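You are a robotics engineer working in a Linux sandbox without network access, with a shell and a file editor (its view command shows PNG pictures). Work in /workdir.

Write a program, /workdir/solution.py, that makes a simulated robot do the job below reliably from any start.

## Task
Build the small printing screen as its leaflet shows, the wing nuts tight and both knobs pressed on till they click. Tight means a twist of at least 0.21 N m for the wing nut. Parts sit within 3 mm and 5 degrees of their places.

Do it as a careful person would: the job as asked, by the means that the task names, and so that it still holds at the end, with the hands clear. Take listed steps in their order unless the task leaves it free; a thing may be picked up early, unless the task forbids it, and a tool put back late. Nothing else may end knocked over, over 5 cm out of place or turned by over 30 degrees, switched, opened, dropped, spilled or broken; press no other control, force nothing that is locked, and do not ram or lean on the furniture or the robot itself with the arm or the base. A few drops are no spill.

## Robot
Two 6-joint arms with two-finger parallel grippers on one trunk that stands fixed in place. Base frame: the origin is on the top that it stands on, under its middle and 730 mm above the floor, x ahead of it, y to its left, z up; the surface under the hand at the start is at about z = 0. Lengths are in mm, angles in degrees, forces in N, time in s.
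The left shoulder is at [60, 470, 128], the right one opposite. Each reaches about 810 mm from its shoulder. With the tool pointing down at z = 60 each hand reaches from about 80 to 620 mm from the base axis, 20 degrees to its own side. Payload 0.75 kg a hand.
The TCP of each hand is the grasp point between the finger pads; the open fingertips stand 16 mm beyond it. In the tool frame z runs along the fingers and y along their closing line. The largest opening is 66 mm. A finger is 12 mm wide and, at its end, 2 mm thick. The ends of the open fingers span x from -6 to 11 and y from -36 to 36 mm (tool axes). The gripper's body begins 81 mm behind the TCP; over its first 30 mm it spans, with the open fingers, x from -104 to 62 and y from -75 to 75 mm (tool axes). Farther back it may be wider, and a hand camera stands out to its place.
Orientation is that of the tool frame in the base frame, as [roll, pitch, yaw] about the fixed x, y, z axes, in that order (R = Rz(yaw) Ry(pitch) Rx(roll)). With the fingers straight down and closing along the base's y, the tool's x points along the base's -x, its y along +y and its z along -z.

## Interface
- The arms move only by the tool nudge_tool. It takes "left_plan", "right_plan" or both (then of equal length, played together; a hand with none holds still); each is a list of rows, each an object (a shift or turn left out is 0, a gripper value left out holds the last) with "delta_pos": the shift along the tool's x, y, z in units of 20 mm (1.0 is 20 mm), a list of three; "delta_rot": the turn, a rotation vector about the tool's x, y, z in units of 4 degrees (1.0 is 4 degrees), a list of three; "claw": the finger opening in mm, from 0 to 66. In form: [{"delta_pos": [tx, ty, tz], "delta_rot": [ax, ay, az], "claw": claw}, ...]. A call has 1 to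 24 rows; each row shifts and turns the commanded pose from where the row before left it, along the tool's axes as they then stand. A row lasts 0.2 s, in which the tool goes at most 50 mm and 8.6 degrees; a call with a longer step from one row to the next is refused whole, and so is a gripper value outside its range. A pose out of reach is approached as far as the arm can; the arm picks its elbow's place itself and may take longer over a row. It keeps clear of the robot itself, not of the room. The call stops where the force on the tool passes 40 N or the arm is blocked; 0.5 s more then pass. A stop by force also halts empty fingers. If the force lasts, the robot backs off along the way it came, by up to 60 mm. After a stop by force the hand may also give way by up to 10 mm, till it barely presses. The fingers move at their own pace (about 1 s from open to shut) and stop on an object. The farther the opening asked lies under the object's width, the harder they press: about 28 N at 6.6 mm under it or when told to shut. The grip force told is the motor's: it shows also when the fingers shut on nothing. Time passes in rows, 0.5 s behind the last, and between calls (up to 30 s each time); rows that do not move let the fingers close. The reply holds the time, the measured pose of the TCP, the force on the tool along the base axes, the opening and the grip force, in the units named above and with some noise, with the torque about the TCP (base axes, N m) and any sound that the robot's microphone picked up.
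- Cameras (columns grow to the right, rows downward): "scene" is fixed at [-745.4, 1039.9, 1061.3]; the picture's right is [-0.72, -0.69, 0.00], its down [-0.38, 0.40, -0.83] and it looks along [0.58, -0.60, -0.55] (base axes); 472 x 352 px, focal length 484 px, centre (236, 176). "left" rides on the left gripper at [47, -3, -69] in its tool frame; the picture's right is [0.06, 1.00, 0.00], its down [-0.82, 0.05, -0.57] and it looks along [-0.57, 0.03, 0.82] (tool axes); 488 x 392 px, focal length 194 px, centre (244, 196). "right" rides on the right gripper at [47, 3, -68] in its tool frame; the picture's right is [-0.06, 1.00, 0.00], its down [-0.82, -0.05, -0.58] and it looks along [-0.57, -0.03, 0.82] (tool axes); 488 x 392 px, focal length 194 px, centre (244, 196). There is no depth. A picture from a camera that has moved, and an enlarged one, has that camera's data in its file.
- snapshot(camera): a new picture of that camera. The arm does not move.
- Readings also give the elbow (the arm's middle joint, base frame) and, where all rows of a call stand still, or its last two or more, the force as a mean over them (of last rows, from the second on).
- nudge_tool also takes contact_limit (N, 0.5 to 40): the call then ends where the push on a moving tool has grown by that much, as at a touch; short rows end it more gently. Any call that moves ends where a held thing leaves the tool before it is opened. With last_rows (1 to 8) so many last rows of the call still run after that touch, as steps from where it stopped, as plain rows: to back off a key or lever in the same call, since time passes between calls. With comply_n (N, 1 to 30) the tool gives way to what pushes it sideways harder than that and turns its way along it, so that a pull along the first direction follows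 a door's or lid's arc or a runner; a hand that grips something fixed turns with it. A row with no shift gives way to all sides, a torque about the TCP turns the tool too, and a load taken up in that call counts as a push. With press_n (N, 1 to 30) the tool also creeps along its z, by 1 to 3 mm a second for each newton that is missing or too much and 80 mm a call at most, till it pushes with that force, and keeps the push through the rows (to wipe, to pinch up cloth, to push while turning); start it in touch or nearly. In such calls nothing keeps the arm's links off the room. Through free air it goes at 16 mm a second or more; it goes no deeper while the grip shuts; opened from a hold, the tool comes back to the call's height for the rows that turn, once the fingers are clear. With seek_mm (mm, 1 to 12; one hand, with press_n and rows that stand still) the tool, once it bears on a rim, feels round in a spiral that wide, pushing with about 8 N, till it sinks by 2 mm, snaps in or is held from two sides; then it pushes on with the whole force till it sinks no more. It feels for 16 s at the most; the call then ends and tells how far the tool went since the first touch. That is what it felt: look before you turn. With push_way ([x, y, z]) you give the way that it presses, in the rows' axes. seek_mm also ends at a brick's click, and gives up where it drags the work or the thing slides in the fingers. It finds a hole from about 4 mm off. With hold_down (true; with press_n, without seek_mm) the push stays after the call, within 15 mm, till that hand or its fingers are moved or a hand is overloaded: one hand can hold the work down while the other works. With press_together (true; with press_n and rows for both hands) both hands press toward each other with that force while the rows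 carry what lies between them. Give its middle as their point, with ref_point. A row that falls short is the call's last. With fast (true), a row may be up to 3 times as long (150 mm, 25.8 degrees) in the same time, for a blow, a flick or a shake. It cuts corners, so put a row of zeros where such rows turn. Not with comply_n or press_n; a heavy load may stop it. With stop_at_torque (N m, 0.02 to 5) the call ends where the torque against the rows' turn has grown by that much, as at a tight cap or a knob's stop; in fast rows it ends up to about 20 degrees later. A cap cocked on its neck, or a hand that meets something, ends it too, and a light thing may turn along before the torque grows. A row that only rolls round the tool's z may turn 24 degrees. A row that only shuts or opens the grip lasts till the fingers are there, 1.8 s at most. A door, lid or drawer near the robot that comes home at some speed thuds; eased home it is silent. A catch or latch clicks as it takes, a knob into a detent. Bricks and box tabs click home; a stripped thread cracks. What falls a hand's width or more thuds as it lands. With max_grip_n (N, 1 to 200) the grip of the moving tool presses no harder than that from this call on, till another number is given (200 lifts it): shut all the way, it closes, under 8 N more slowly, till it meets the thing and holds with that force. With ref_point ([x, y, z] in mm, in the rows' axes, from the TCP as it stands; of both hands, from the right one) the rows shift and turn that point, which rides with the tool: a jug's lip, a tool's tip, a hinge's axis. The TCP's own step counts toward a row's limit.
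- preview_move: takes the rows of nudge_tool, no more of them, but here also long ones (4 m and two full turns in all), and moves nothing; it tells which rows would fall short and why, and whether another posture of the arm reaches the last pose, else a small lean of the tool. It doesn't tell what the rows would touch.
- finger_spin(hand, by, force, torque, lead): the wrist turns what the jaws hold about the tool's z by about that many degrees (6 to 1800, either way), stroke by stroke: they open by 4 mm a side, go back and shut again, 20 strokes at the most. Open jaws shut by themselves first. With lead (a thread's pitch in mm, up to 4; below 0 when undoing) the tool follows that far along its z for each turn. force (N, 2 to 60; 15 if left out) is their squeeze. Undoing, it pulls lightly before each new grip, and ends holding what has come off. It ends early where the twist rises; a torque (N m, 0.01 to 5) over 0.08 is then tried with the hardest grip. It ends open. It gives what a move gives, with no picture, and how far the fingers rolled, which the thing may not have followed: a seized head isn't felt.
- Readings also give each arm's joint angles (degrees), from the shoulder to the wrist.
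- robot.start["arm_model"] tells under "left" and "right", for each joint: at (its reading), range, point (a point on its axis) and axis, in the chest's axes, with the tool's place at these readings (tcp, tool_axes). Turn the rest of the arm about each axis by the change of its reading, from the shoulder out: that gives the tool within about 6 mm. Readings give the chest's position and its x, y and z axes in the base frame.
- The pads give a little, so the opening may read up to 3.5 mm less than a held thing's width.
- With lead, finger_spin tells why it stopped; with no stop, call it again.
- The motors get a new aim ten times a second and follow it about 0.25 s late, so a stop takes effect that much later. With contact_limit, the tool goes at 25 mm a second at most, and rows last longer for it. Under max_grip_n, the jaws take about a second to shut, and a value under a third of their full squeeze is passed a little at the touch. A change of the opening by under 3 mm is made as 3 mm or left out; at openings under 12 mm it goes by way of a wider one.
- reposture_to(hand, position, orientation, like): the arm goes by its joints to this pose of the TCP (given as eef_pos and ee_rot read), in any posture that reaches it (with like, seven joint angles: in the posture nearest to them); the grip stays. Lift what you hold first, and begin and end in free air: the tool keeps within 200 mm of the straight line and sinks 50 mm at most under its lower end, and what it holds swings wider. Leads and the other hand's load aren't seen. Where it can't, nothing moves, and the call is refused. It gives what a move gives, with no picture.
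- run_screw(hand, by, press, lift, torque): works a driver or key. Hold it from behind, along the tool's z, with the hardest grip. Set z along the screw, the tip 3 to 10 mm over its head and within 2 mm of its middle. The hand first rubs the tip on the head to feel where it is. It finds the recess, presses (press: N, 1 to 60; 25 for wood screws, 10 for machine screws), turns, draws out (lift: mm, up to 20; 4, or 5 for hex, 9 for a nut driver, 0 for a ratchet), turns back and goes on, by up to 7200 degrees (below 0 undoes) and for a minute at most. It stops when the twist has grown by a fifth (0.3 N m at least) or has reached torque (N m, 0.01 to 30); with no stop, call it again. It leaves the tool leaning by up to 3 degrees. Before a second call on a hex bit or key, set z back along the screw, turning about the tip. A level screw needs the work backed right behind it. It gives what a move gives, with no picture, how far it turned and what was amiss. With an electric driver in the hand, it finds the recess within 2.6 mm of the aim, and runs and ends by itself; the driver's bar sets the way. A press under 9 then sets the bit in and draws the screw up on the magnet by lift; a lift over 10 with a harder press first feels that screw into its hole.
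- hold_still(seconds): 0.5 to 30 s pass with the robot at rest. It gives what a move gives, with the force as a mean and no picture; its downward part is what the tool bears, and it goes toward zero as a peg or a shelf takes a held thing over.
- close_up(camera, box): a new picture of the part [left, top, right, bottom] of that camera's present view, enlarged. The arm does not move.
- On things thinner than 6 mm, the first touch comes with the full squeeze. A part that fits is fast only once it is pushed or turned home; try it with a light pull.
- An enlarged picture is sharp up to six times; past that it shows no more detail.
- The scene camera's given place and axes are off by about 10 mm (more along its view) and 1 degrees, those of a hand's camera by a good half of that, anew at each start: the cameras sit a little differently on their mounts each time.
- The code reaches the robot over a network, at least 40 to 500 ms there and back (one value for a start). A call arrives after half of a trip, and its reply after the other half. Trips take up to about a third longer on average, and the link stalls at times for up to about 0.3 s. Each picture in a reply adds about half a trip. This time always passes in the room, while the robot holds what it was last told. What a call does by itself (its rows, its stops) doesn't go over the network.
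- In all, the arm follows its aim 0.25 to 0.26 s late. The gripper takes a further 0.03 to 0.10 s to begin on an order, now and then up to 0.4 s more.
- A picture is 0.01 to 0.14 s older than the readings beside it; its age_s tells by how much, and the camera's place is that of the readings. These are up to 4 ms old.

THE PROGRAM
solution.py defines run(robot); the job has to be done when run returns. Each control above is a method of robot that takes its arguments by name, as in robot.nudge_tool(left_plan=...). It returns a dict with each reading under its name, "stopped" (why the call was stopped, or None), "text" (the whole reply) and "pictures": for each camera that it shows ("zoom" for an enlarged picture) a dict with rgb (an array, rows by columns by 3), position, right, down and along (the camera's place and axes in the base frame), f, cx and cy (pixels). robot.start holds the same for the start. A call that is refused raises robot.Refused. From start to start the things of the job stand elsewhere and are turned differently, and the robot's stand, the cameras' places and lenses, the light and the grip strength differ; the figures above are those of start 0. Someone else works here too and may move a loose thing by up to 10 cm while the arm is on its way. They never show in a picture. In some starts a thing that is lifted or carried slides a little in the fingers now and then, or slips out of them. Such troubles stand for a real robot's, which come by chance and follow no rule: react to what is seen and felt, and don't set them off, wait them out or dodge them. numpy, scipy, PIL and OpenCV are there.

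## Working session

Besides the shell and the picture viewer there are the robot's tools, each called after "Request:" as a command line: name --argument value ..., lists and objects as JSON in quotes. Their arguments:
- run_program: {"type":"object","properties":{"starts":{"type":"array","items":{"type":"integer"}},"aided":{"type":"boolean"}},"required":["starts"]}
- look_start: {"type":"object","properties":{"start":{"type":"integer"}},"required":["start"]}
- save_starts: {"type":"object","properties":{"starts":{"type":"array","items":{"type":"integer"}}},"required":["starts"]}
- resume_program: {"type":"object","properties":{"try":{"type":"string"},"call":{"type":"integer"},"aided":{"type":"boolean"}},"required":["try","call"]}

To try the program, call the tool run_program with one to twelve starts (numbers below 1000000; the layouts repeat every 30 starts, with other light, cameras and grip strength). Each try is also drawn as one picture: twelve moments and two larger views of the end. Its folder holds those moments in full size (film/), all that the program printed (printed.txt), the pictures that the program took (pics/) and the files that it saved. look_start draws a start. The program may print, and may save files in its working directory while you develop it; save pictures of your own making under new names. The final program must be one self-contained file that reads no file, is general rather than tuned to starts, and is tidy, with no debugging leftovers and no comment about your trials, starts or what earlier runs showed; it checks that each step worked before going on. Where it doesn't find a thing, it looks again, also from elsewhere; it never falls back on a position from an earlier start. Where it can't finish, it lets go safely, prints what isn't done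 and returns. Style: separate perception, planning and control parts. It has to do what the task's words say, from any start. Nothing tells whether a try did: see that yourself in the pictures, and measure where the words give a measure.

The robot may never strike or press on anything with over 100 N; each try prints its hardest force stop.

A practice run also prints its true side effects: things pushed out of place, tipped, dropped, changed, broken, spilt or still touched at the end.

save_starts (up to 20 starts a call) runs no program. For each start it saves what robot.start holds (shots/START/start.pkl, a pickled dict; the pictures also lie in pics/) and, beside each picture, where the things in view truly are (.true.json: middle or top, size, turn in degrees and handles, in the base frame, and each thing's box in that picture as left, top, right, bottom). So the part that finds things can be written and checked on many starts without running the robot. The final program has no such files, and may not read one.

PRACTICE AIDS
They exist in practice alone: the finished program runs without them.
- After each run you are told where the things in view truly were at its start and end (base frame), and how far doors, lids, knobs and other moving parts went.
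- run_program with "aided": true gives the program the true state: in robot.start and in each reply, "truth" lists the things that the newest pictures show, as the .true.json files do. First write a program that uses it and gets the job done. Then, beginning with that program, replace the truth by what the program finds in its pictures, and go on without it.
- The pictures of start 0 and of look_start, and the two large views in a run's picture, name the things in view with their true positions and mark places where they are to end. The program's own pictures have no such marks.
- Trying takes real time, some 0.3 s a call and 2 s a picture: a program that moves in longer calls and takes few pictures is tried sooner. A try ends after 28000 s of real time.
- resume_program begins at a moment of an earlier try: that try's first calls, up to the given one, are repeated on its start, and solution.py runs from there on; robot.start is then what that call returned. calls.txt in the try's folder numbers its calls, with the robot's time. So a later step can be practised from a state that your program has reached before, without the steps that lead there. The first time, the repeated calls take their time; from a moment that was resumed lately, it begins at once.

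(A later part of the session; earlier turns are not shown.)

```bash
cd /workdir && cat src/e_map.py src/e_stock.py
```

```text
# ======================================================================================
# Perception: the table seen from above
# ======================================================================================

CELL = 2.0
GREY = np.array([0.13, 0.13])
STRIP = np.interp(np.abs(np.arange(-22, 23, CELL)), (0, 9, 14, 17, 22), (1, 1, 0, -0.5, -0.3))
GRID = np.stack(np.meshgrid(np.arange(-40, 760, CELL), np.arange(-900, 760, CELL), indexing="ij"), -1)


def cells_of(X):
    """Row and column of the map's cells under these points."""
    cells = np.round((np.asarray(X)[..., :2] - GRID[0, 0]) / CELL).astype(int)
    return tuple(np.moveaxis(np.clip(cells, 0, np.array(GRID.shape[:2]) - 1), -1, 0))


def cells_within(T, outline):
    corners = np.round(16 * (apply(T, flat(outline, 0))[:, :2] - GRID[0, 0]) / CELL).astype(np.int32)
    return cv2.fillConvexPoly(np.zeros(GRID.shape[:2], np.uint8), corners[:, ::-1].copy(), 1, shift=4) > 0


def cells_under(T, half_x, half_y):
    return cells_within(T, rectangle(half_x, half_y))


def distances(mask):
    """How far (mm) each cell is from the mask."""
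    return CELL * np.minimum(cv2.distanceTransform((~mask).astype(np.uint8), cv2.DIST_L2, 5), 1e3)


def grown(mask, margin):
    return distances(mask) <= margin


def opened(mask, width):
    """The parts of a mask that are at least this wide."""
    return grown(distances(~mask) > width / 2, width / 2)


def filled(mask):
    outlines, _ = cv2.findContours(mask.astype(np.uint8), cv2.RETR_EXTERNAL, cv2.CHAIN_APPROX_NONE)
    return cv2.drawContours(np.zeros(mask.shape, np.uint8), outlines, -1, 1, -1) > 0


def tints(picture):
    """Redness, blueness and brightness (all as logarithms) of each pixel; NaN where a finger is."""
    light = np.log(cv2.GaussianBlur(picture.rgb.astype(np.float32), (0, 0), 0.7) + 4)
    tint = np.dstack([light[..., 0] - light[..., 1], light[..., 2] - light[..., 1], light[..., 1]])
    coarse = np.ones(picture.size[::-1] // 4)
    rays = np.c_[(4 * pixels_of(coarse) - picture.centre) / picture.f, np.ones(coarse.size)]
    hidden = picture.hidden(apply(picture.camera, 150 * rays)).reshape(coarse.shape).astype(np.uint8)
    tint[cv2.resize(cv2.dilate(hidden, np.ones((3, 3))), tuple(picture.size)) > 0] = np.nan
    return tint


def table_tint(pictures):
    """The table's redness and blueness: the commonest in these pictures."""
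    values = np.concatenate([tints(picture)[::3, ::3, :2].reshape(-1, 2) for picture in pictures])
    middle = np.nanmedian(values, axis=0)
    for _ in range(4):
        middle = values[np.linalg.norm(values - middle, axis=1) < 0.06].mean(0)
    return middle


def is_wood(red, blue):
    return (red - blue > 0.13) & (red > 0.06) & (red + blue > -0.2)


class TableMap:
    """Tints, less the table's own, just above the table, the frame and the print, as most of the pictures show them."""

    def __init__(self, pictures, frame, printed, level=7.0):
        X = np.dstack([GRID, np.select([frame, printed], [FRAME_TOP + 3, PANEL_TOP], level)])
        sides, layers = {picture.side for picture in pictures}, []
        usual = {side: table_tint([picture for picture in pictures if picture.side == side]) for side in sides}
        for picture in pictures:
            tint = tints(picture)
            tint[..., :2] -= usual[picture.side]
            bare = np.linalg.norm(tint[..., :2], axis=2) < 0.07
            tint[..., 2] -= np.median(tint[..., 2][bare]) if bare.any() else np.nanmedian(tint[..., 2])
            uv = picture.project(X).astype(np.float32) - 0.5
            layer = cv2.remap(tint, uv[..., 0], uv[..., 1], cv2.INTER_LINEAR, borderValue=(np.nan,) * 3)
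            sight = unit(picture.camera[:3, 3] - X)
            behind = np.any([frame[cells_of(X + sight * rise / sight[..., 2:])] for rise in (7, 15)], axis=0)
            layer[(sight[..., 2] < 0.5) | behind & ~frame] = np.nan
            layers.append(layer)
        layers = np.array(layers)
        wooden = is_wood(layers[..., 0], layers[..., 1]).sum(0)
        layers.sort(axis=0)
        count = np.isfinite(layers).sum(0, keepdims=True)
        middle = sum(np.take_along_axis(layers, np.maximum(k, 0), 0)[0] for k in ((count - 1) // 2, count // 2)) / 2
        self.seen = count[0, ..., 0] > 0
        self.red, self.blue, self.light = np.moveaxis(np.nan_to_num(middle), 2, 0)
        self.wood = is_wood(self.red, self.blue)
        self.solid_wood = wooden > 0.82 * count[0, ..., 0]
        self.bare = self.seen & (np.hypot(self.red, self.blue) < 0.1)

    def board(self, known):
        """The cells of the washers' rest: wood outside the known cells that is much wider than a bar."""
        wood = self.wood & ~known
        wide = filled(opened(wood, 6))
        count, labels = cv2.connectedComponents(opened(wide, 84).astype(np.uint8))
        shares = [wood[labels == k].mean() for k in range(1, count)]
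        if max(shares, default=0) < 0.5:
            return np.zeros_like(wood)
        return grown(labels == 1 + np.argmax(shares), 24) & wide

    def strips(self, known):
        """Pose and length of each straight wooden strip outside the known cells."""
        found, wood = [], self.solid_wood & ~known
        for _ in range(8):
            labels, stats = cv2.connectedComponentsWithStats(opened(wood, 12).astype(np.uint8))[1:3]
            if len(stats) < 2 or stats[1:, -1].max() * CELL ** 2 < 1800:
                break
            X = GRID[labels == 1 + stats[1:, -1].argmax()]
            angles = np.radians(np.arange(0, 180, 1.5))
            across = X @ [-np.sin(angles), np.cos(angles)]
            lines = [(np.convolve(np.bincount(((a - a.min()) / CELL).astype(int), minlength=25), STRIP, "same"), a)
                     for a in across.T]
            k = int(np.argmax([votes.max() for votes, _ in lines]))
            votes, a = lines[k]
            T = flat_pose(*X[np.abs(a - a.min() - CELL * (votes.argmax() + 0.5)) < 16].mean(0), np.degrees(angles[k]))
            steps = np.arange(-270, 271, CELL)
            axis = sum((self.wood & ~known)[cells_of(apply(T, np.c_[steps, 0 * steps + y, steps]))] for y in (-6, 0, 6))
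            ends = np.r_[steps[0], steps[np.convolve(axis, np.ones(3), "same") < 3], steps[-1]]
            low, high = ends[ends <= 0].max(), ends[ends >= 0].min()
            found.append((T @ shift(x=(low + high) / 2), high - low - 2 * CELL))
            wood = wood & ~cells_under(found[-1][0], (high - low) / 2 + 6, 21)
        return found

    def spots(self, known, patches, leaves):
        """Strength, place and brightness of the grey or black spots, the clearest first.

        They are looked for outside the known cells, and on some patches that each have one colour of their own
        but for the printed leaves.
        """
        def above_surroundings(values, scale):
            coded = np.clip(128 + values * scale, 0, 255).astype(np.uint8)
            return values - (cv2.medianBlur(coded, 35) - 128.0) / scale
        light = above_surroundings(self.light, 80)
        grey = np.minimum(above_surroundings(self.blue, 400), self.blue + 0.12 * cv2.blur(self.wood * 1.0, (25, 25)))
        mark = np.clip(grey / 0.08 - 0.25, 0, 1) * (self.red > -0.1)
        mark = np.minimum(mark + np.clip(-light / 0.2 - 1.7, 0, 1) * ~grown(self.wood, 10), 1) * (self.seen & ~known)
        for patch in filter(np.any, (patch & self.seen for patch in patches)):
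            tint = np.c_[self.red[patch], self.blue[patch]]
            usual = np.median(tint, axis=0)
            mark[patch] = np.clip(3 * (tint - usual) @ (GREY - usual) / norm(GREY - usual) ** 2 - 0.6, 0, 1)
        near_leaves = grown(leaves, 2)
        mark[near_leaves] = np.clip(2.6 - np.hypot(self.red - GREY[0], self.blue - GREY[1]) / 0.05, 0, 1)[near_leaves]
        strength = cv2.GaussianBlur(mark, (0, 0), 4) - cv2.GaussianBlur(mark, (0, 0), 12)
        peaks = (strength == cv2.dilate(strength, np.ones((13, 13)))) & (strength > 0.08)
        shade = cv2.GaussianBlur(mark * light, (0, 0), 4) / (cv2.GaussianBlur(mark, (0, 0), 4) + 1e-6)
        return sorted(zip(strength[peaks], GRID[peaks], shade[peaks]), key=lambda spot: -spot[0])
# ======================================================================================
# Perception: telling the parts apart and taking stock
# ======================================================================================


def bar_from_strip(pictures, T, length, kinds, on_frame):
    """The bar that a wooden strip on the map is, or None; where none fits flat, one may lie on something."""
    pictures = sorted(pictures, key=lambda p: norm(p.camera[:3, 3] - T[:3, 3]) + 1e3 * ~p.shows(T[None, :3, 3], 20)[0])[:3]
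    fits = []
    on_table = ((0, 0, 0), (0, 0, 4), (0, 0, -4), (20, 0, 0), (0, 20, 0), (20, 20, 0))
    for left, right, turn in ((12, 12, 0), (22, 22, 0), (30, 30, 0), (25, 5, 0), (5, 25, 0)) if on_frame else on_table:
        for kind in kinds:
            spare, propped = kind.size[0] - length, bool(left or right)
            if -45 < spare < 130:
                play = max(abs(spare) / (4 if on_frame else 2), 8)
                slope = pose(rot_z(turn) @ rot_y(np.degrees(left - right) / (kind.size[0] - 40)), (0, 0, (left + right) / 2))
                starts = [T @ shift(way * play, aside) @ slope @ stance for way in (-1, 0, 1) for stance in kind.stances
                          for aside in ((0,) if propped and not on_frame else (0, -7, 7))]
                spread = (3, 3, 4, 8, 8, 5) if propped else (0.5, 0.5, 4, 8, 8, 1)
                fit = best_fit(pictures, kind.model, starts, spread, (7, 5, 3, 2, 1.5))
                doubt = 0.04 * (tilt_of(fit.pose) > 20) + 0.05 * propped + 0.002 * abs(spare) * (not on_frame)
                fits.append((fit.quality - doubt, kind, fit.pose))
        if max((fit[0] for fit in fits), default=1) > (0.7 if on_frame else 0.55):
            break
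    quality, kind, T = max(fits, key=lambda fit: fit[0], default=(0, None, None))
    note('strip', length, [round(float(f[0]), 2) for f in fits], quality, kind and kind.name, *([T[:3, 3], tilt_of(T)] if kind else []))
    return Part(kind, T) if quality > 0.33 else None


def edge_directions(picture, scale):
    """The edges of a shrunk picture as complex numbers of the doubled angle, up to 1 long for clear edges."""
    small = cv2.resize(260 * picture.light ** 0.22, None, fx=scale, fy=scale, interpolation=cv2.INTER_AREA)
    across, down = (cv2.Sobel(small, -1, *order) / 4 for order in ((1, 0), (0, 1)))
    field = ((down - 1j * across) ** 2).sum(2)
    return gaussian_filter(field / (np.abs(field) + (1.5 * picture.faint) ** 2), 1.0)


def located(picture, model, starts, reach, tilt, blockers=()):
    """Slides each start's edges over a close-up, up to `reach` each way, and fits the few that match best."""
    pixel, placed = 0.6, []
    scale, r = norm(picture.camera[:3, 3] - starts[0][:3, 3]) / picture.f / pixel, int(reach / pixel)
    field, near = np.pad(edge_directions(picture, scale), r + 1), 1 - 0.1 * (np.mgrid[-1:1:2j * r + 1j, -1:1:2j * r + 1j] ** 2).sum(0)
    for T in starts:
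        X, along, weight = edge_samples(picture, model, T, blockers, 70)
        if len(X) > 15:
            uv = picture.project(apply(T, X))
            pattern = weight * (unit(picture.project(apply(T, X + 0.05 * along)) - uv) @ (1, -1j)) ** 2
            windows = (field[row:row + 2 * r + 1, column:column + 2 * r + 1] for column, row in (scale * uv).astype(int) + 1)
            score = near * sum(map(np.multiply, pattern, windows)).real / (weight.sum() + 5)
            slide = (np.array(np.unravel_index(score.argmax(), score.shape))[::-1] - r) / scale
            origin, moved_to = picture.on_plane(uv.mean(0) + np.array([(0, 0), slide]), apply(T, X)[:, 2].mean())
            placed.append((score.max(), shift(*moved_to - origin) @ T))
    placed.sort(key=lambda pair: -pair[0])
    fits = [fit_model([picture], model, T, (tilt, tilt, 15, 4, 4, 3), (first, 1.5, 1.5, 0.8, 0.4), None, blockers)
            for _, T in placed[:3] for first in (4, 2)]
    return max(fits, key=lambda fit: fit.quality * min(1.0, fit.count / 60), default=Fit(starts[0]))


def yaws_of(kind, T):
    """The turns about the upright axis to try on a small part that rests like this."""
    return range(0, 360, 18) if abs(T[2, 2]) < 0.98 else range(-90, 90, 18) if kind is NUT else [0]


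def is_plausible(picture, part, floors, blockers):
    """Whether a fitted small part is in sight, rests on something, and is colourless as metal or black plastic are.

    A knob must also be dark all over, and a washer on its edge brighter than the shadow along a bar, which has its shape.
    """
    model, core = part.kind.model, 0.8 if part.kind is KNOB else 0.6
    solids = [model.a[model.owner == k] for k, _ in model.solids]
    X = apply(part.pose, np.vstack([core * points + (1 - core) * points.mean(0) for points in solids]))
    shown = picture.shows(X) & ~picture.hidden(X, blockers)
    if shown.mean() < 0.3 or not any(-6 < model.lowest(part.pose) - floor < 13 for floor in floors):
        return False
    red, green, blue = np.log(picture.colours(picture.project(X[shown])[None])[0]).T
    dark = (green < np.log(np.median(picture.light[..., 1])) - 0.8).mean()
    shade_fits = dark > 0.8 if part.kind is KNOB else not (part.kind is WASHER and dark > 0.5 and tilt_of(part.pose) > 55)
    return shade_fits and (np.abs(red - blue) < 0.65).mean() > 0.55


def small_part_at(picture, p, floors, kinds, likely, blockers, least):
    """The small part of one of these kinds that a close-up shows near p on one of these floors, or None.

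    The likely kind is favoured, and so is the upright stance: a flat washer also looks like a tilted one.
    """
    fits, sight = [], picture.project(p)
    for kind in sorted(kinds, key=lambda kind: kind is not likely):
        for stances, tilt, favour in ((kind.stances[:1], 1.2, 0.1), (kind.stances[1:], 5, 0)):
            starts = []
            for floor, stance in itertools.product(floors, stances):
                place = picture.on_plane(sight, floor + apply(stance, kind.middle)[2])
                starts += [flat_pose(*place[:2], yaw, floor) @ stance for yaw in yaws_of(kind, stance)]
            fit = located(picture, kind.model, starts, 18, tilt, blockers)
            part = Part(kind, fit.pose)
            quality = fit.quality * is_plausible(picture, part, floors, blockers)
            fits.append((quality + favour + 0.05 * (kind is likely), quality, part))
        if max(quality for _, quality, _ in fits) > 0.75:
            break
    note('fits', *[f'{part.kind.name} {quality:.2f}' for _, quality, part in fits])
    return max((found for found in fits if found[1] > least), key=lambda found: found[0], default=[None])[-1]


def refit_bar(picture, kind, T, blockers):
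    """A bar's pose near this one; where that fits badly, it may lie farther off or on another of its faces.

    Each search is also made with the height held, or else a top edge may be taken for a bottom one.
    """
    across, fits, loose = unit(np.cross(UP, T[:3, 0])), [], (1, 1, 6, 6, 6, 2)
    floor = kind.model.lowest(T)
    rolled = [flat_pose(*apply(T, BAR_MIDDLE)[:2], yaw_of(T), floor) @ stance for stance in kind.stances]
    near, far = (0, -7, 7, -18, 18), [way * x for x in range(28, 100, 11) for way in (-1, 1)]
    searches = (([T], near, [0], 0.8), ([T], far, [0, -8, 8], 0.82), (rolled, near, [0, -7, 7], 0.6), ([T], near, [-12, 12, -24, 24], 0))
    for poses, lengthways, sideways, enough in searches:
        starts = [shift(*y * across) @ start @ shift(x=x) for start in poses for x in lengthways for y in sideways]
        for spread in (loose, (0.5, 0.5, 6, 6, 6, 0.6)):
            fit = best_fit([picture], kind.model, starts, spread, (7, 5, 3, 2, 1.2), blockers)
            fits.append(fit if spread is loose else fit_model([picture], kind.model, fit.pose, loose, (2, 1.2), None, blockers))
        if max(fit.quality for fit in fits) > enough:
            break
    return max(fits, key=lambda fit: fit.quality + 0.06 * (fit in fits[:2]))


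def refit(picture, kind, T, blockers):
    """A part's pose in a picture, given about where it is."""
    if kind in BARS:
        return refit_bar(picture, kind, T, blockers)
    fit = fit_model([picture], kind.model, T, (1, 1, 10, 5, 5, 2), (5, 3, 2, 1.5, 0.8, 0.4), None, blockers)
    if fit.quality < 0.7:
        starts = [turned_about(apply(T, kind.middle), rot_z(yaw)) @ T for yaw in yaws_of(kind, T)]
        again = located(picture, kind.model, starts, 10, 1, blockers)
        fit = again if again.quality > fit.quality + 0.03 else fit
    return fit


def near_misses(picture, kind, T):
    """Poses that a fit may have taken for this one: a bar slid along, or a washer's two rims mixed up."""
    if kind in BARS:
        return [T @ shift(x=x) for x in sorted(range(-15, 16, 3), key=abs)]
    sight, right = unit(T[:3, 3] - picture.camera[:3, 3]), picture.camera[:3, 0]
    errors = itertools.product((0, -3, 3), (0, -5, 5)) if kind is WASHER else [(0, 0)]
    return [shift(*depth * sight) @ turned_about(T[:3, 3], rot_of(tilt * right)) @ T for depth, tilt in errors]


def fit_in_fingers(pictures, kind, held):
    """Where a part sits between the fingers, given where it was last; all poses are in the tool's frame."""
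    search, prior = (5, 3, 2, 1.2, 0.7, 0.4), squared(kind, held)
    spread = (1 if kind in BARS else 2, 6, 2 if kind in BARS else 3, 4, 1, 4)
    fit = fit_model(pictures, kind.model, held, spread, search, prior)
    if fit.quality < 0.62:
        slides = [shift(x, 0, z) @ prior for x, z in ((7, 0), (-7, 0), (0, 6), (0, -5))]
        slides += [pose(rot_y(turn)) @ prior for turn in ((-8, 8, -17, 17) if kind in BARS else (-25, 25))]
        again = best_fit(pictures, kind.model, slides, (3, 12, 4, 6, 1, 5), search)
        fit = again if again.quality > fit.quality + 0.08 else fit
    T, search = fit.pose, (0.6, 0.4, 0.3)
    if kind in BARS:
        T, search = squared(kind, T) @ shift(x=(held[:3, 3] - T[:3, 3]) @ T[:3, 0]), (1.5, 1, 0.6, 0.4)
    fits = [fit_model(pictures, kind.model, start, spread, search) for start in near_misses(pictures[0], kind, T)]
    return fits[int(np.argmax([fit.quality - 0.0015 * k for k, fit in enumerate(fits)]))]


def cells_of_parts(parts, margin):
    cells = np.zeros(GRID.shape[:2], bool)
    for foot, half_x, half_y, _ in (part.blocks()[0] for part in parts):
        cells |= cells_under(foot, half_x + margin, half_y + margin)
    return cells


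def large_patches(mask, area):
    labels, stats = cv2.connectedComponentsWithStats(mask.astype(np.uint8))[1:3]
    return mask & (stats[labels, -1] * CELL ** 2 > area)


def rough_part(scene, p, shade):
    """A small part as far as the map tells: dark ones are knobs, those on the rest are washers."""
    floor = scene.floor_under(p)
    kind = KNOB if shade < -0.42 else WASHER if floor == RAIL_TOP else NUT
    return Part(kind, shift(p[0], p[1], floor), seen=False)


def plain_patches(scene, bars):
    """The cells of the bars' free tops, and those of the stencil."""
    corners = np.any([cells_under(scene.panel @ shift(x, y), 20, 20) for x, y in STUDS], axis=0)
    tops = cells_of_parts(bars, -2) & ~corners & ~cells_of_parts([part for part in scene.mounted() if part not in bars], 4)
    covered = cells_of_parts([part for part in scene.loose() if part.kind in BARS], 12)
    return tops & ~covered, cells_under(scene.panel, 94, 64) & ~covered


def cells_of_leaves(panel):
    return np.any([cells_within(panel, leaf) for leaf in LEAVES] + [cells_under(panel, 1, 58)], axis=0)


def take_in_spots(scene, spots, earlier):
    """Clear spots become parts, those seen closely before if they are still there; faint ones become hints."""
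    scene.hints = []
    for strength, p, shade in spots:
        same = [part for part in earlier if part not in scene.parts and norm(part.middle[:2] - p) < 10]
        part = same[0] if same else rough_part(scene, p, shade)
        (scene.parts if same or strength > 0.25 else scene.hints).append(part)


def find_panel_again(scene, pictures):
    """Follows the panel where it has been moved."""
    model = scene.assembly()[0]
    fits = [find_panel(picture, scene.panel, model) for picture in sorted(pictures, key=lambda p: -int(stencil_mask(p).sum()))[:5]]
    best = max((fit for fit in fits if fit), key=lambda fit: fit.quality, default=None)
    note('panel again', [fit and round(float(fit.quality), 2) for fit in fits], best and pose_error(best.pose, scene.panel))
    scene.move_panel(levelled(best.pose if best else scene.panel, 0))


def loose_bars(pictures, table, known, frame):
    """The bars on the table; where some are missing, also those that lie up on the frame."""
    known = known | cells_of_parts(frame, 10)
    kinds = [kind for kind in BARS if sum(bar.kind is kind for bar in frame) < 2]
    bars = list(filter(None, (bar_from_strip(pictures, *strip, kinds, False) for strip in table.strips(known))))
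    if len(frame) + len(bars) < 4:
        nothing = np.zeros_like(known)
        strips = TableMap(pictures, nothing, nothing, FRAME_TOP + 12).strips(known | cells_of_parts(bars, 14))
        bars += filter(None, (bar_from_strip(pictures, *strip, kinds, True) for strip in strips))
    return bars


def survey_table(scene, room, pictures):
    """Fills in the scene and the room's limits from pictures of the whole table."""
    find_panel_again(scene, pictures)
    frame = [part for part in scene.mounted() if part.kind in BARS]
    earlier = [part for part in scene.loose() if part.seen_closely and part.kind in SMALL_PARTS]
    table = TableMap(pictures, cells_of_parts(frame, 0), cells_under(scene.panel, 58, 66))
    panel = cells_under(scene.panel, 136, 106)
    board = table.board(grown(panel, 8))
    if board.any():
        middle, (a, b), angle = cv2.minAreaRect(GRID[board].astype(np.float32))
        scene.rest = flat_pose(*middle, angle + 90 * (b > a))
    bulky = opened(table.seen & ~table.bare & ~table.wood & ~panel & ~board, 44)
    bars = loose_bars(pictures, table, grown(bulky, 6) | grown(board, 4), frame)
    scene.parts = scene.mounted() + bars
    known = panel | grown(board, 4) | cells_of_parts(bars, 12)
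    fixed = bulky | large_patches(grown(opened(table.seen & ~table.bare & ~known, 8), 3), 2600)
    room.take_limits(fixed, table.seen)
    scene.elbow_room = distances(fixed | board | ~table.seen)
    spots = table.spots(known & ~board | grown(fixed, 8), plain_patches(scene, frame), cells_of_leaves(scene.panel))
    note('spots', *[f'{s:.2f}{p}' for s, p, _ in spots if room.on_table(p)][:16])
    take_in_spots(scene, [spot for spot in spots if room.on_table(spot[1])], earlier)
    scene.adopt_seated()
```

```bash
cd /workdir && cat src/f_paths.py src/g_grips.py
```

```text
# ======================================================================================
# Planning: reach and ways
# ======================================================================================

TIP = np.array([(0.0, 0.0, FINGERTIP)])
SURVEY_VIEWS = ((8, 290, 0, -14), (8, 390, 0, 0), (8, 480, 0, 12), (33, 480, 0, 12), (60, 480, 0, 12), (66, 390, 0, 0),
                (37, 390, 0, 0), (37, 290, 0, -14), (66, 290, 0, -14), (55, 330, 140, 0), (25, 330, 150, 0))
OUTER_VIEWS = ((-14, 300, 0, -14), (-14, 470, 0, 12), (-32, 400, 0, 0), (-42, 290, 0, -14))


def eased(count):
    """Shares of a way, one for each row, with shorter steps at both ends."""
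    steps = np.r_[0.5, np.ones(count - 1), 0.35, 0.15] if count > 1 else np.array([0.6, 0.3, 0.1])
    return np.cumsum(steps) / steps.sum()


def swing_path(side, q0, q1, load, step):
    """Joint angles on a way by the joints, raised where the load would dip under its height at both ends."""
    def lowest(q):
        return min(apply(forward(side, q), load), key=lambda point: point[2])
    probe = [forward(side, q) for q in np.linspace(q0, q1, 9)]
    moves = np.abs([pose_error(b, a) for a, b in zip(probe, probe[1:])])
    count = 8 * max(np.linalg.norm(moves[:, :3], axis=1).max() / step, np.linalg.norm(moves[:, 3:], axis=1).max() / 7.3)
    path, heights = [], (lowest(q0)[2], lowest(q1)[2])
    for t in eased(int(count) + 1):
        q = q0 + t * (q1 - q0)
        for _ in range(2):
            point = lowest(q)
            q[1] -= np.degrees(max(np.interp(t, (0, 1), heights) - point[2], 0) / max(radius_of(side, point), 150))
        path.append(q)
    return path


def from_feet(X):
    """How far each point stays from the arms' feet."""
    beyond = np.c_[X[:, 0] - 105, np.abs(np.abs(X[:, 1]) - 470) - 32, X[:, 2] - 53]
    return np.linalg.norm(np.maximum(beyond, 0), axis=1) - 55


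@functools.lru_cache(maxsize=64)
def hand_balls(half_opening):
    """Centres and radii of balls round the hand that the robot keeps off its own body."""
    balls = [(0, half_opening, -5, 23), (0, half_opening + 4, -47, 40), (0, 55, -98, 37), (-85, 0, -135, 45), (68, 0, -89, 9)]
    balls = np.array([(x, way * y, z, radius) for x, y, z, radius in balls for way in (1, -1)], float)
    return balls[:, :3], balls[:, 3]


class Room:
    """What hands and arms must keep off: the table, the robot's mast and feet, the leaflet and the side wall."""

    HAND = np.array([(x, way * y, z) for x, y in ((-104, 45), (-50, 75), (45, 75), (95, 25))
                     for way in (1, -1) for z in (-81, -120)], float)

    def __init__(self):
        self.wall = -575.0
        self.leaflet = (-220.0, 280.0, 550.0)
        self.clutter = np.zeros(GRID.shape[:2], bool)
        self.joint_offsets = {side: np.zeros(6) for side in SHOULDER}
        self.daring = 0.0

    def take_limits(self, fixed, seen):
        """Reads the places of the wall, the leaflet and other people's things from the map; what is unseen is walled off."""
        x, y = GRID[:, 0, 0], GRID[0, :, 1]
        self.clutter = grown(fixed & (y > 300), 10)
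        walled = (fixed[(x > 250) & (x < 550)].mean(0) > 0.5) & (y < -500)
        self.wall = y[walled].max() + 4 if walled.any() else y[seen[(x > 250) & (x < 550)].mean(0) > 0.5].min()
        labels = cv2.connectedComponents(opened(fixed, 20).astype(np.uint8))[1]
        ahead = labels[x > 560][:, np.abs(y) < 300]
        if ahead.any():
            X = GRID[labels == np.bincount(ahead[ahead > 0]).argmax()]
            foot = X[X[:, 0] < X[:, 0].min() + 70]
            self.leaflet = (foot[:, 1].min(), foot[:, 1].max(), X[:, 0].min())

    def on_table(self, p):
        """Whether a point lies on the part of the table that the arms work on."""
        return p[0] > 40 and self.wall + 8 < p[1] < 560 and 112 < min(radius_of(side, p) for side in SHOULDER) < 720

    def over_clutter(self, X):
        return bool(self.clutter[cells_of(X[X[:, 2] < 165])].any())

    def clearance(self, side, q, load):
        """How far the arm and its load stay from all that; `load` is points in the tool's frame, a fingertip's first."""
        T, points, _ = chain(side, q)
        hand, carried = apply(T, self.HAND), apply(T, load)
        shoulder_back = SHOULDER[side] + rot_z(q[0]) @ rot_y(q[1]) @ (-25, 0, 320)
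        X = np.vstack([hand, carried, points[3] + (40, 0, 0)])
        right, left, front = self.leaflet
        leaflet = np.max([X[:, 1] - left - 10, right - 10 - X[:, 1], front + 0.5 * X[:, 2] - X[:, 0], X[:, 2] - 290], axis=0)
        return min(hand[:, 2].min() - 4, leaflet.min(), hand[:, 1].min() - self.wall - 8, points[3, 1] - self.wall - 60,
                   shoulder_back[1] - self.wall - 15, carried[:, 1].min() - self.wall,
                   np.hypot(X[:, 0], X[:, 1]).min() - 68, from_feet(carried).min(), self.from_body(side, q, T, load[0, 1]))

    def from_body(self, side, q, tool, half_opening):
        """How far the arm is from where the robot, going by its readings, stops it short of its own body.

        That is known only roughly; `daring` is how much nearer than usual it may be tried.
        """
        read = q - self.joint_offsets[side]
        from_stops = min(inward_turn(side, read) - OUTWARD_STOP, INWARD_STOP - inward_turn(side, read))
        centres, radii = hand_balls(round(half_opening))
        tool = forward(side, read) if radius_of(side, tool[:3, 3]) < 330 else tool
        return min((from_feet(apply(tool, centres)) - radii).min() + self.daring, 5 * (from_stops - 0.8))

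    def posture(self, side, tool, margin=7.0, opening=30):
        """The joint angles for a pose that the arm can take freely, else None."""
        q = solve_joints(side, tool)
        if q is None or not within_limits(q - self.joint_offsets[side], margin):
            return None
        return q if self.clearance(side, q, fingertips(opening)) > margin else None

    def reachable(self, side, tool, margin=7.0):
        return self.posture(side, tool, margin) is not None

    def route(self, side, q0, q1, load, step):
        """Joint angles on the clearest of a few ways, straight by the joints or by a folded posture; else None."""
        folded = solve_joints(side, from_shoulder(side, 35, 340, 200))
        first, second = (np.r_[folded[:5], q[5]] for q in (q0, q1))
        offsets, ways = self.joint_offsets[side], []
        needed = min(0, *(self.clearance(side, q + offsets, load) for q in (q0, q1))) - 5
        for stops in ([q0, q1], [q0, first, second, q1]):
            path = [q for a, b in zip(stops, stops[1:]) for q in swing_path(side, a, b, load, step)]
            if min(self.clearance(side, q + offsets, load) for q in path) > needed:
                ways.append((sum(self.over_clutter(apply(forward(side, q + offsets), load)) for q in path), path))
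                if ways[-1][0] == 0:
                    break
        return min(ways, key=lambda way: way[0])[1] if ways else None


def from_shoulder(side, azimuth, radius, z, turn=0.0, lean=0.0):
    """A tool pose by its bearing (toward the other arm) and distance from the shoulder."""
    azimuth *= -1 if side == "left" else 1
    p = SHOULDER[side] * (1, 1, 0) + rot_z(azimuth) @ (radius, 0, z)
    return tool_pose(p, azimuth + turn, lean)


def sweet_spot(side):
    """The place on the table where this arm works most easily."""
    return from_shoulder(side, 32, 370, 0)[:3, 3]


def survey_poses(side, views, vary):
    """Tool poses high over the table, each given by bearing, distance, turn and lean; `vary` moves them a little."""
    return [from_shoulder(side, azimuth + 4 * vary, radius, 220, min(turn - 25 * vary, 155) * JOINT_SIGN[side][0], lean)
            for azimuth, radius, turn, lean in views]


def bearing(side, p):
    return heading(np.asarray(p)[:2] - SHOULDER[side][:2])


def radius_of(side, p):
    return norm(np.asarray(p)[:2] - SHOULDER[side][:2])


def panel_views(room, side, centre, count=9):
    """Tool poses that show the panel from postures as unlike as may be."""
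    options = []
    for turn, lean, bank, distance in itertools.product(range(-150, 151, 50), (-35, -15, 0, 20), (-22, 0, 22), (150, 230)):
        outward = bearing(side, centre)
        R = rot_z(outward) @ rot_y(lean) @ rot_x(bank) @ tool_pose((0, 0, 0), turn)[:3, :3]
        T = pose(R, centre - R @ (47 - 0.13 * (distance + 69), 0, distance))
        if T[2, 3] > 115 and room.reachable(side, T, 12) and apply(T, Room.HAND)[:, 2].min() > 150:
            options.append((solve_joints(side, T), T, distance))
    if not options:
        return []
    scale = np.array([10, 20, 25, 30, 25, 90])
    chosen = [min(options, key=lambda o: abs(o[0][5]) + abs(o[0][3]) + abs(o[0][4] - 65) - o[2])]
    while len(chosen) < min(count, len(options)):
        chosen.append(max(options, key=lambda o: min(norm((o[0] - c[0]) / scale) for c in chosen)))
    tour = [chosen.pop(0)]
    while chosen:
        tour.append(chosen.pop(int(np.argmin([np.abs(c[0] - tour[-1][0]).sum() for c in chosen]))))
    return [T for _, T, _ in tour]
# ======================================================================================
# Planning: how to take a part
# ======================================================================================

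CARRY_HEIGHT = 62.0
LEANS = (0, 12, -12, 22, -22, 32, -32, 40)
ALL_ROUND = range(0, 360, 30)
PAD_OUTLINE = np.array([(-15.6, 0, -24.7), (-1.2, 0, 15.3), (8.6, 0, 15.6), (16.2, 0, -24.4)])
HAND_SKIN = np.array([(x, y, z) for x in np.linspace(-104, 62, 8) for y in np.linspace(-75, 75, 7) for z in (-81, -112)]
                     + [(x, y, z) for x, z in ((65, -70), (88, -78)) for y in (-22, 0, 22)], float)


@functools.lru_cache(maxsize=64)
def finger_skin(opening):
    """Points on the fingers' inner and outer edges, the tips' first."""
    points = []
    for back in (0, 6, 12, 18, 26, 36, 50):
        for x in (-1.2 - 0.36 * back, PAD_MIDDLE, 8.6 + 0.19 * back):
            points += [(x, way * (opening / 2 + y), FINGERTIP - back) for way in (1, -1) for y in (0, 1.6 + 0.47 * back)]
    return np.array(points)


def fingertips(opening):
    return finger_skin(opening)[:12]


def pinch(point, yaw, lean, low):
    """The tool's pose with its lowest corner at height `low` and the point midway across the pads."""
    outline = apply(tool_pose((0, 0, 0), 0, lean), PAD_OUTLINE)
    k = outline[:, 2].argmin()
    height = outline[k, 2] + max(point[2] - low, 2.0)
    across = [np.interp(height, edge[:, 2], edge[:, 0]) for edge in (outline[k:], outline[k::-1])]
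    return tool_pose((point[0], point[1], low) - rot_z(yaw) @ (np.mean(across), 0, outline[k, 2]), yaw, lean)


def turned_about(point, R):
    return pose(R, point - R @ point)


class Grip:
    """A way to take a part: the part's pose in the tool's frame, its width there, and the opening before.

    A grip that is `only_to_shift` is not good enough for mounting, and in a `rough` one the part turns as
    the fingers shut. With `touch` the tips go down to the floor.
    """

    def __init__(self, held, width, cost, only_to_shift=False, touch=False, spare=12, rough=False):
        self.held, self.width, self.opening, self.cost = held, width, width + spare, cost
        self.only_to_shift, self.touch, self.rough = only_to_shift, touch, rough

    def holds(self, gap):
        """Whether the shut fingers' gap is that of the part in this grip."""
        if self.only_to_shift:
            return 1 < gap < self.opening - 4
        return self.width - 7 < gap < self.width + 2.5

    def tool_for(self, T):
        return T @ inverse(self.held)


def squared(kind, held):
    """A part's pose in the tool's frame once the pads have centred it and, if it has flats, squared it up."""
    middle = apply(held, BAR_MIDDLE if kind in BARS else kind.middle)
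    if kind in BARS:
        face = max((held[:3, 1], held[:3, 2]), key=lambda axis: abs(axis[1]))
        held = turned_about(middle, rot_of(np.degrees(np.cross(face * np.sign(face[1]), (0, 1, 0))))) @ held
    return shift(y=-middle[1]) @ held


def lean_cost(lean):
    """Leaning is worse where it lowers the camera, whose view then grazes the work."""
    return 0.7 * lean if lean > 0 else -0.3 * lean


def bar_grips(T, floor):
    """By two opposite faces; a bar that is propped on its peg takes a hand banked to match."""
    face, width = (T[:3, 1], 28) if abs(T[2, 2]) > 0.8 else (T[:3, 2], 20)
    slant, grips = np.degrees(np.arctan(face[2] / (face @ unit(np.cross(UP, T[:3, 0]))))), []
    leans, banks = (LEANS, (-24, -14, 14, 24)) if abs(slant) < 22 else ((), (slant, 0.75 * slant, 0.5 * slant))
    for flip, offset in itertools.product((0, 180), (0, 20, -20, 40, -40, 60, -60)):
        point = apply(T, BAR_MIDDLE + (offset, 0, 0))
        low = max(point[2] - 6.5, floor + 3.5)
        for lean in leans:
            tool = pinch(point, yaw_of(T) + flip, lean, low)
            grips.append(Grip(inverse(tool) @ T, width, lean_cost(lean) + 0.008 * offset ** 2, abs(offset) > 40))
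        for bank in banks:
            askew = abs(bank - slant)
            tool = turned_about(point, rot_of(bank * T[:3, 0])) @ pinch(point, yaw_of(T) + flip, 0, low)
            tool = shift(z=low - 2 - apply(tool, fingertips(width + 15))[:, 2].min()) @ tool
            grips.append(Grip(inverse(tool) @ T, width + 3 + 3 * (askew > 15), 40 + askew + 0.008 * offset ** 2, True))
    return grips


def wing_grips(T, floor):
    """A nut by the tips of its wings; upright, also on the wrist's axis, to be turned.

    A wing that is down on the floor takes a hand banked halfway to match, with its fingers' ends nearly flat.
    """
    tips, upright, grips = apply(T, WING_TIPS), tilt_of(T) < 20, []
    point = np.r_[tips.mean(0)[:2], tips[:, 2].min()]
    low = max(point[2] - (9.5 if upright else 6), floor - 0.5)
    bank = 0.5 * np.degrees(np.arcsin(T[2, 0])) * (abs(T[2, 0]) > 0.15 and not upright)
    banking = turned_about(tips[tips[:, 2].argmin()], rot_of(bank * unit(np.cross(T[:3, 0], UP))))
    for flip, lean in itertools.product((90, -90), LEANS):
        spins = upright and lean == 0
        tool = banking @ pinch(point, yaw_of(T) + flip, lean, low) @ shift(x=2.5 * spins)
        tool = shift(z=max(low - apply(tool, fingertips(40))[:, 2].min(), 0) * bool(bank)) @ tool
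        cost = 0.3 * abs(lean) + 4 * max(abs(lean) - 12, 0) * (low < floor)
        grips.append(Grip(inverse(tool) @ T, 33, cost, not spins, low < floor, 7 if bank else 12))
    return grips


def nut_grips(T, floor):
    """By its wings, or failing that by its boss; lying, above the wings, between which a finger would stick."""
    boss, lying = apply(T, (0, 0, 4)), abs(T[2, 2]) < 0.7
    grips = wing_grips(T, floor)
    for flip, lean in itertools.product((0, 180), LEANS):
        tool = pinch(boss, yaw_of(T) + flip, lean, boss[2] + 3 if lying else floor + 2)
        grips.append(Grip(inverse(tool) @ T, 9 if lying else 14, 40 + 20 * lying + 0.3 * abs(lean), True, spare=22))
    return grips


def knob_grips(T, floor):
    """By its head. Its tilt shows only where the camera sees its foot, which it doesn't from straight above."""
    head, grips = apply(T, (0, 0, 23)), []
    yaws = ALL_ROUND if abs(T[2, 2]) > 0.8 else heading(T[:3, 2]) + np.array([0, 180])
    for yaw, lean in itertools.product(yaws, LEANS):
        tool = pinch(head, yaw, lean, max(head[2] - 9, floor + 2))
        grips.append(Grip(inverse(tool) @ T, 28, 0.6 * abs(lean), lean < -15))
    return grips


def washer_grips(T, floor, rest):
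    """By its rim: across the rail that it lies on, or, where it is tilted, at the ends of its level diameter."""
    middle, both_ways = apply(T, WASHER.middle), np.array([0, 180])
    if tilt_of(T) > 14:
        yaws, low, touch = heading(T[:3, 2]) + both_ways, max(middle[2] - 5, floor), False
    elif floor == RAIL_TOP and T[2, 3] > RAIL_TOP - 4:
        yaws, low, touch = yaw_of(rest) + both_ways, T[2, 3] - 1.4, False
    else:
        yaws, low, touch = ALL_ROUND, T[2, 3] - 0.5, True
    return [Grip(inverse(pinch(middle, yaw, lean, low)) @ T, 22, lean_cost(lean), touch=touch)
            for yaw, lean in itertools.product(yaws, LEANS)]


def rough_grips(part, floor):
    """From any side, for a small part that lies where it can't be taken squarely."""
    grips = []
    for yaw, lean, aside in itertools.product(range(0, 360, 20), LEANS + (-42, 50), (0, 3.5, -3.5)):
        held = inverse(shift(*aside * rot_z(yaw)[:, 0]) @ pinch(part.middle, yaw, lean, floor + 2)) @ part.pose
        width = 2 * np.abs(apply(held, part.kind.model.a)[:, 1]).max() + 6 * (part.kind is KNOB)
        grips.append(Grip(held, round(width), 80 + 0.3 * abs(lean) + 5 * abs(aside), True, spare=9, rough=True))
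    return grips


def grips_of(part, floor, rest=None):
    """All the square ways to take a part as it rests now."""
    if part.kind is WASHER:
        return washer_grips(part.pose, floor, rest)
    return {NUT: nut_grips, KNOB: knob_grips}.get(part.kind, bar_grips)(part.pose, floor)


def strain(room, side, tool, rise=CARRY_HEIGHT, opening=30):
    """How awkward it is to come down to a pose from `rise` above it; infinite where that can't be done."""
    q = room.posture(side, tool, 3, opening)
    if q is None or room.posture(side, shift(z=rise) @ tool, 3, opening) is None:
        return np.inf
    from_stop = INWARD_STOP - inward_turn(side, q - room.joint_offsets[side])
    if from_stop < 3 - room.daring / 6:
        return np.inf
    wrist = 0.03 * abs(q[5]) + 0.03 * abs(q[3]) + 0.08 * max(32 - q[4], 0) ** 2
    return max(7 - from_stop, 0) + 0.2 * max(60 - q[2], 0) + wrist


def crowding(room, tool, opening, blocks):
    """A cost for fingers or hand that come near other things; infinite where they would touch."""
    hand, fingers = apply(tool, HAND_SKIN), apply(tool, finger_skin(opening))
    gap = min(gap_to_blocks(fingers, blocks), gap_to_blocks(hand[hand[:, 2] < 70], blocks) - 3)
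    return np.inf if gap < 1 else 2.0 * max(7 - gap, 0) + 25 * room.over_clutter(hand)


def viewing_pose(room, side, p, height):
    """The cost and the tool's pose for the easiest look down on a point with the hand's camera."""
    options = []
    for turn, lean in itertools.product((0, 45, -45, 90, -90, 135, -135, 180), (0, 15, -15, 30, 42)):
        tool = tool_pose(p, bearing(side, p) + turn, lean)
        tool = tool @ shift(-12, 0, (height - p[2]) / tool[2, 2])
        options.append((strain(room, side, tool, 15, 66) + 0.3 * abs(lean) + 0.02 * abs(turn), tool))
    return min(options, key=lambda option: option[0])
```

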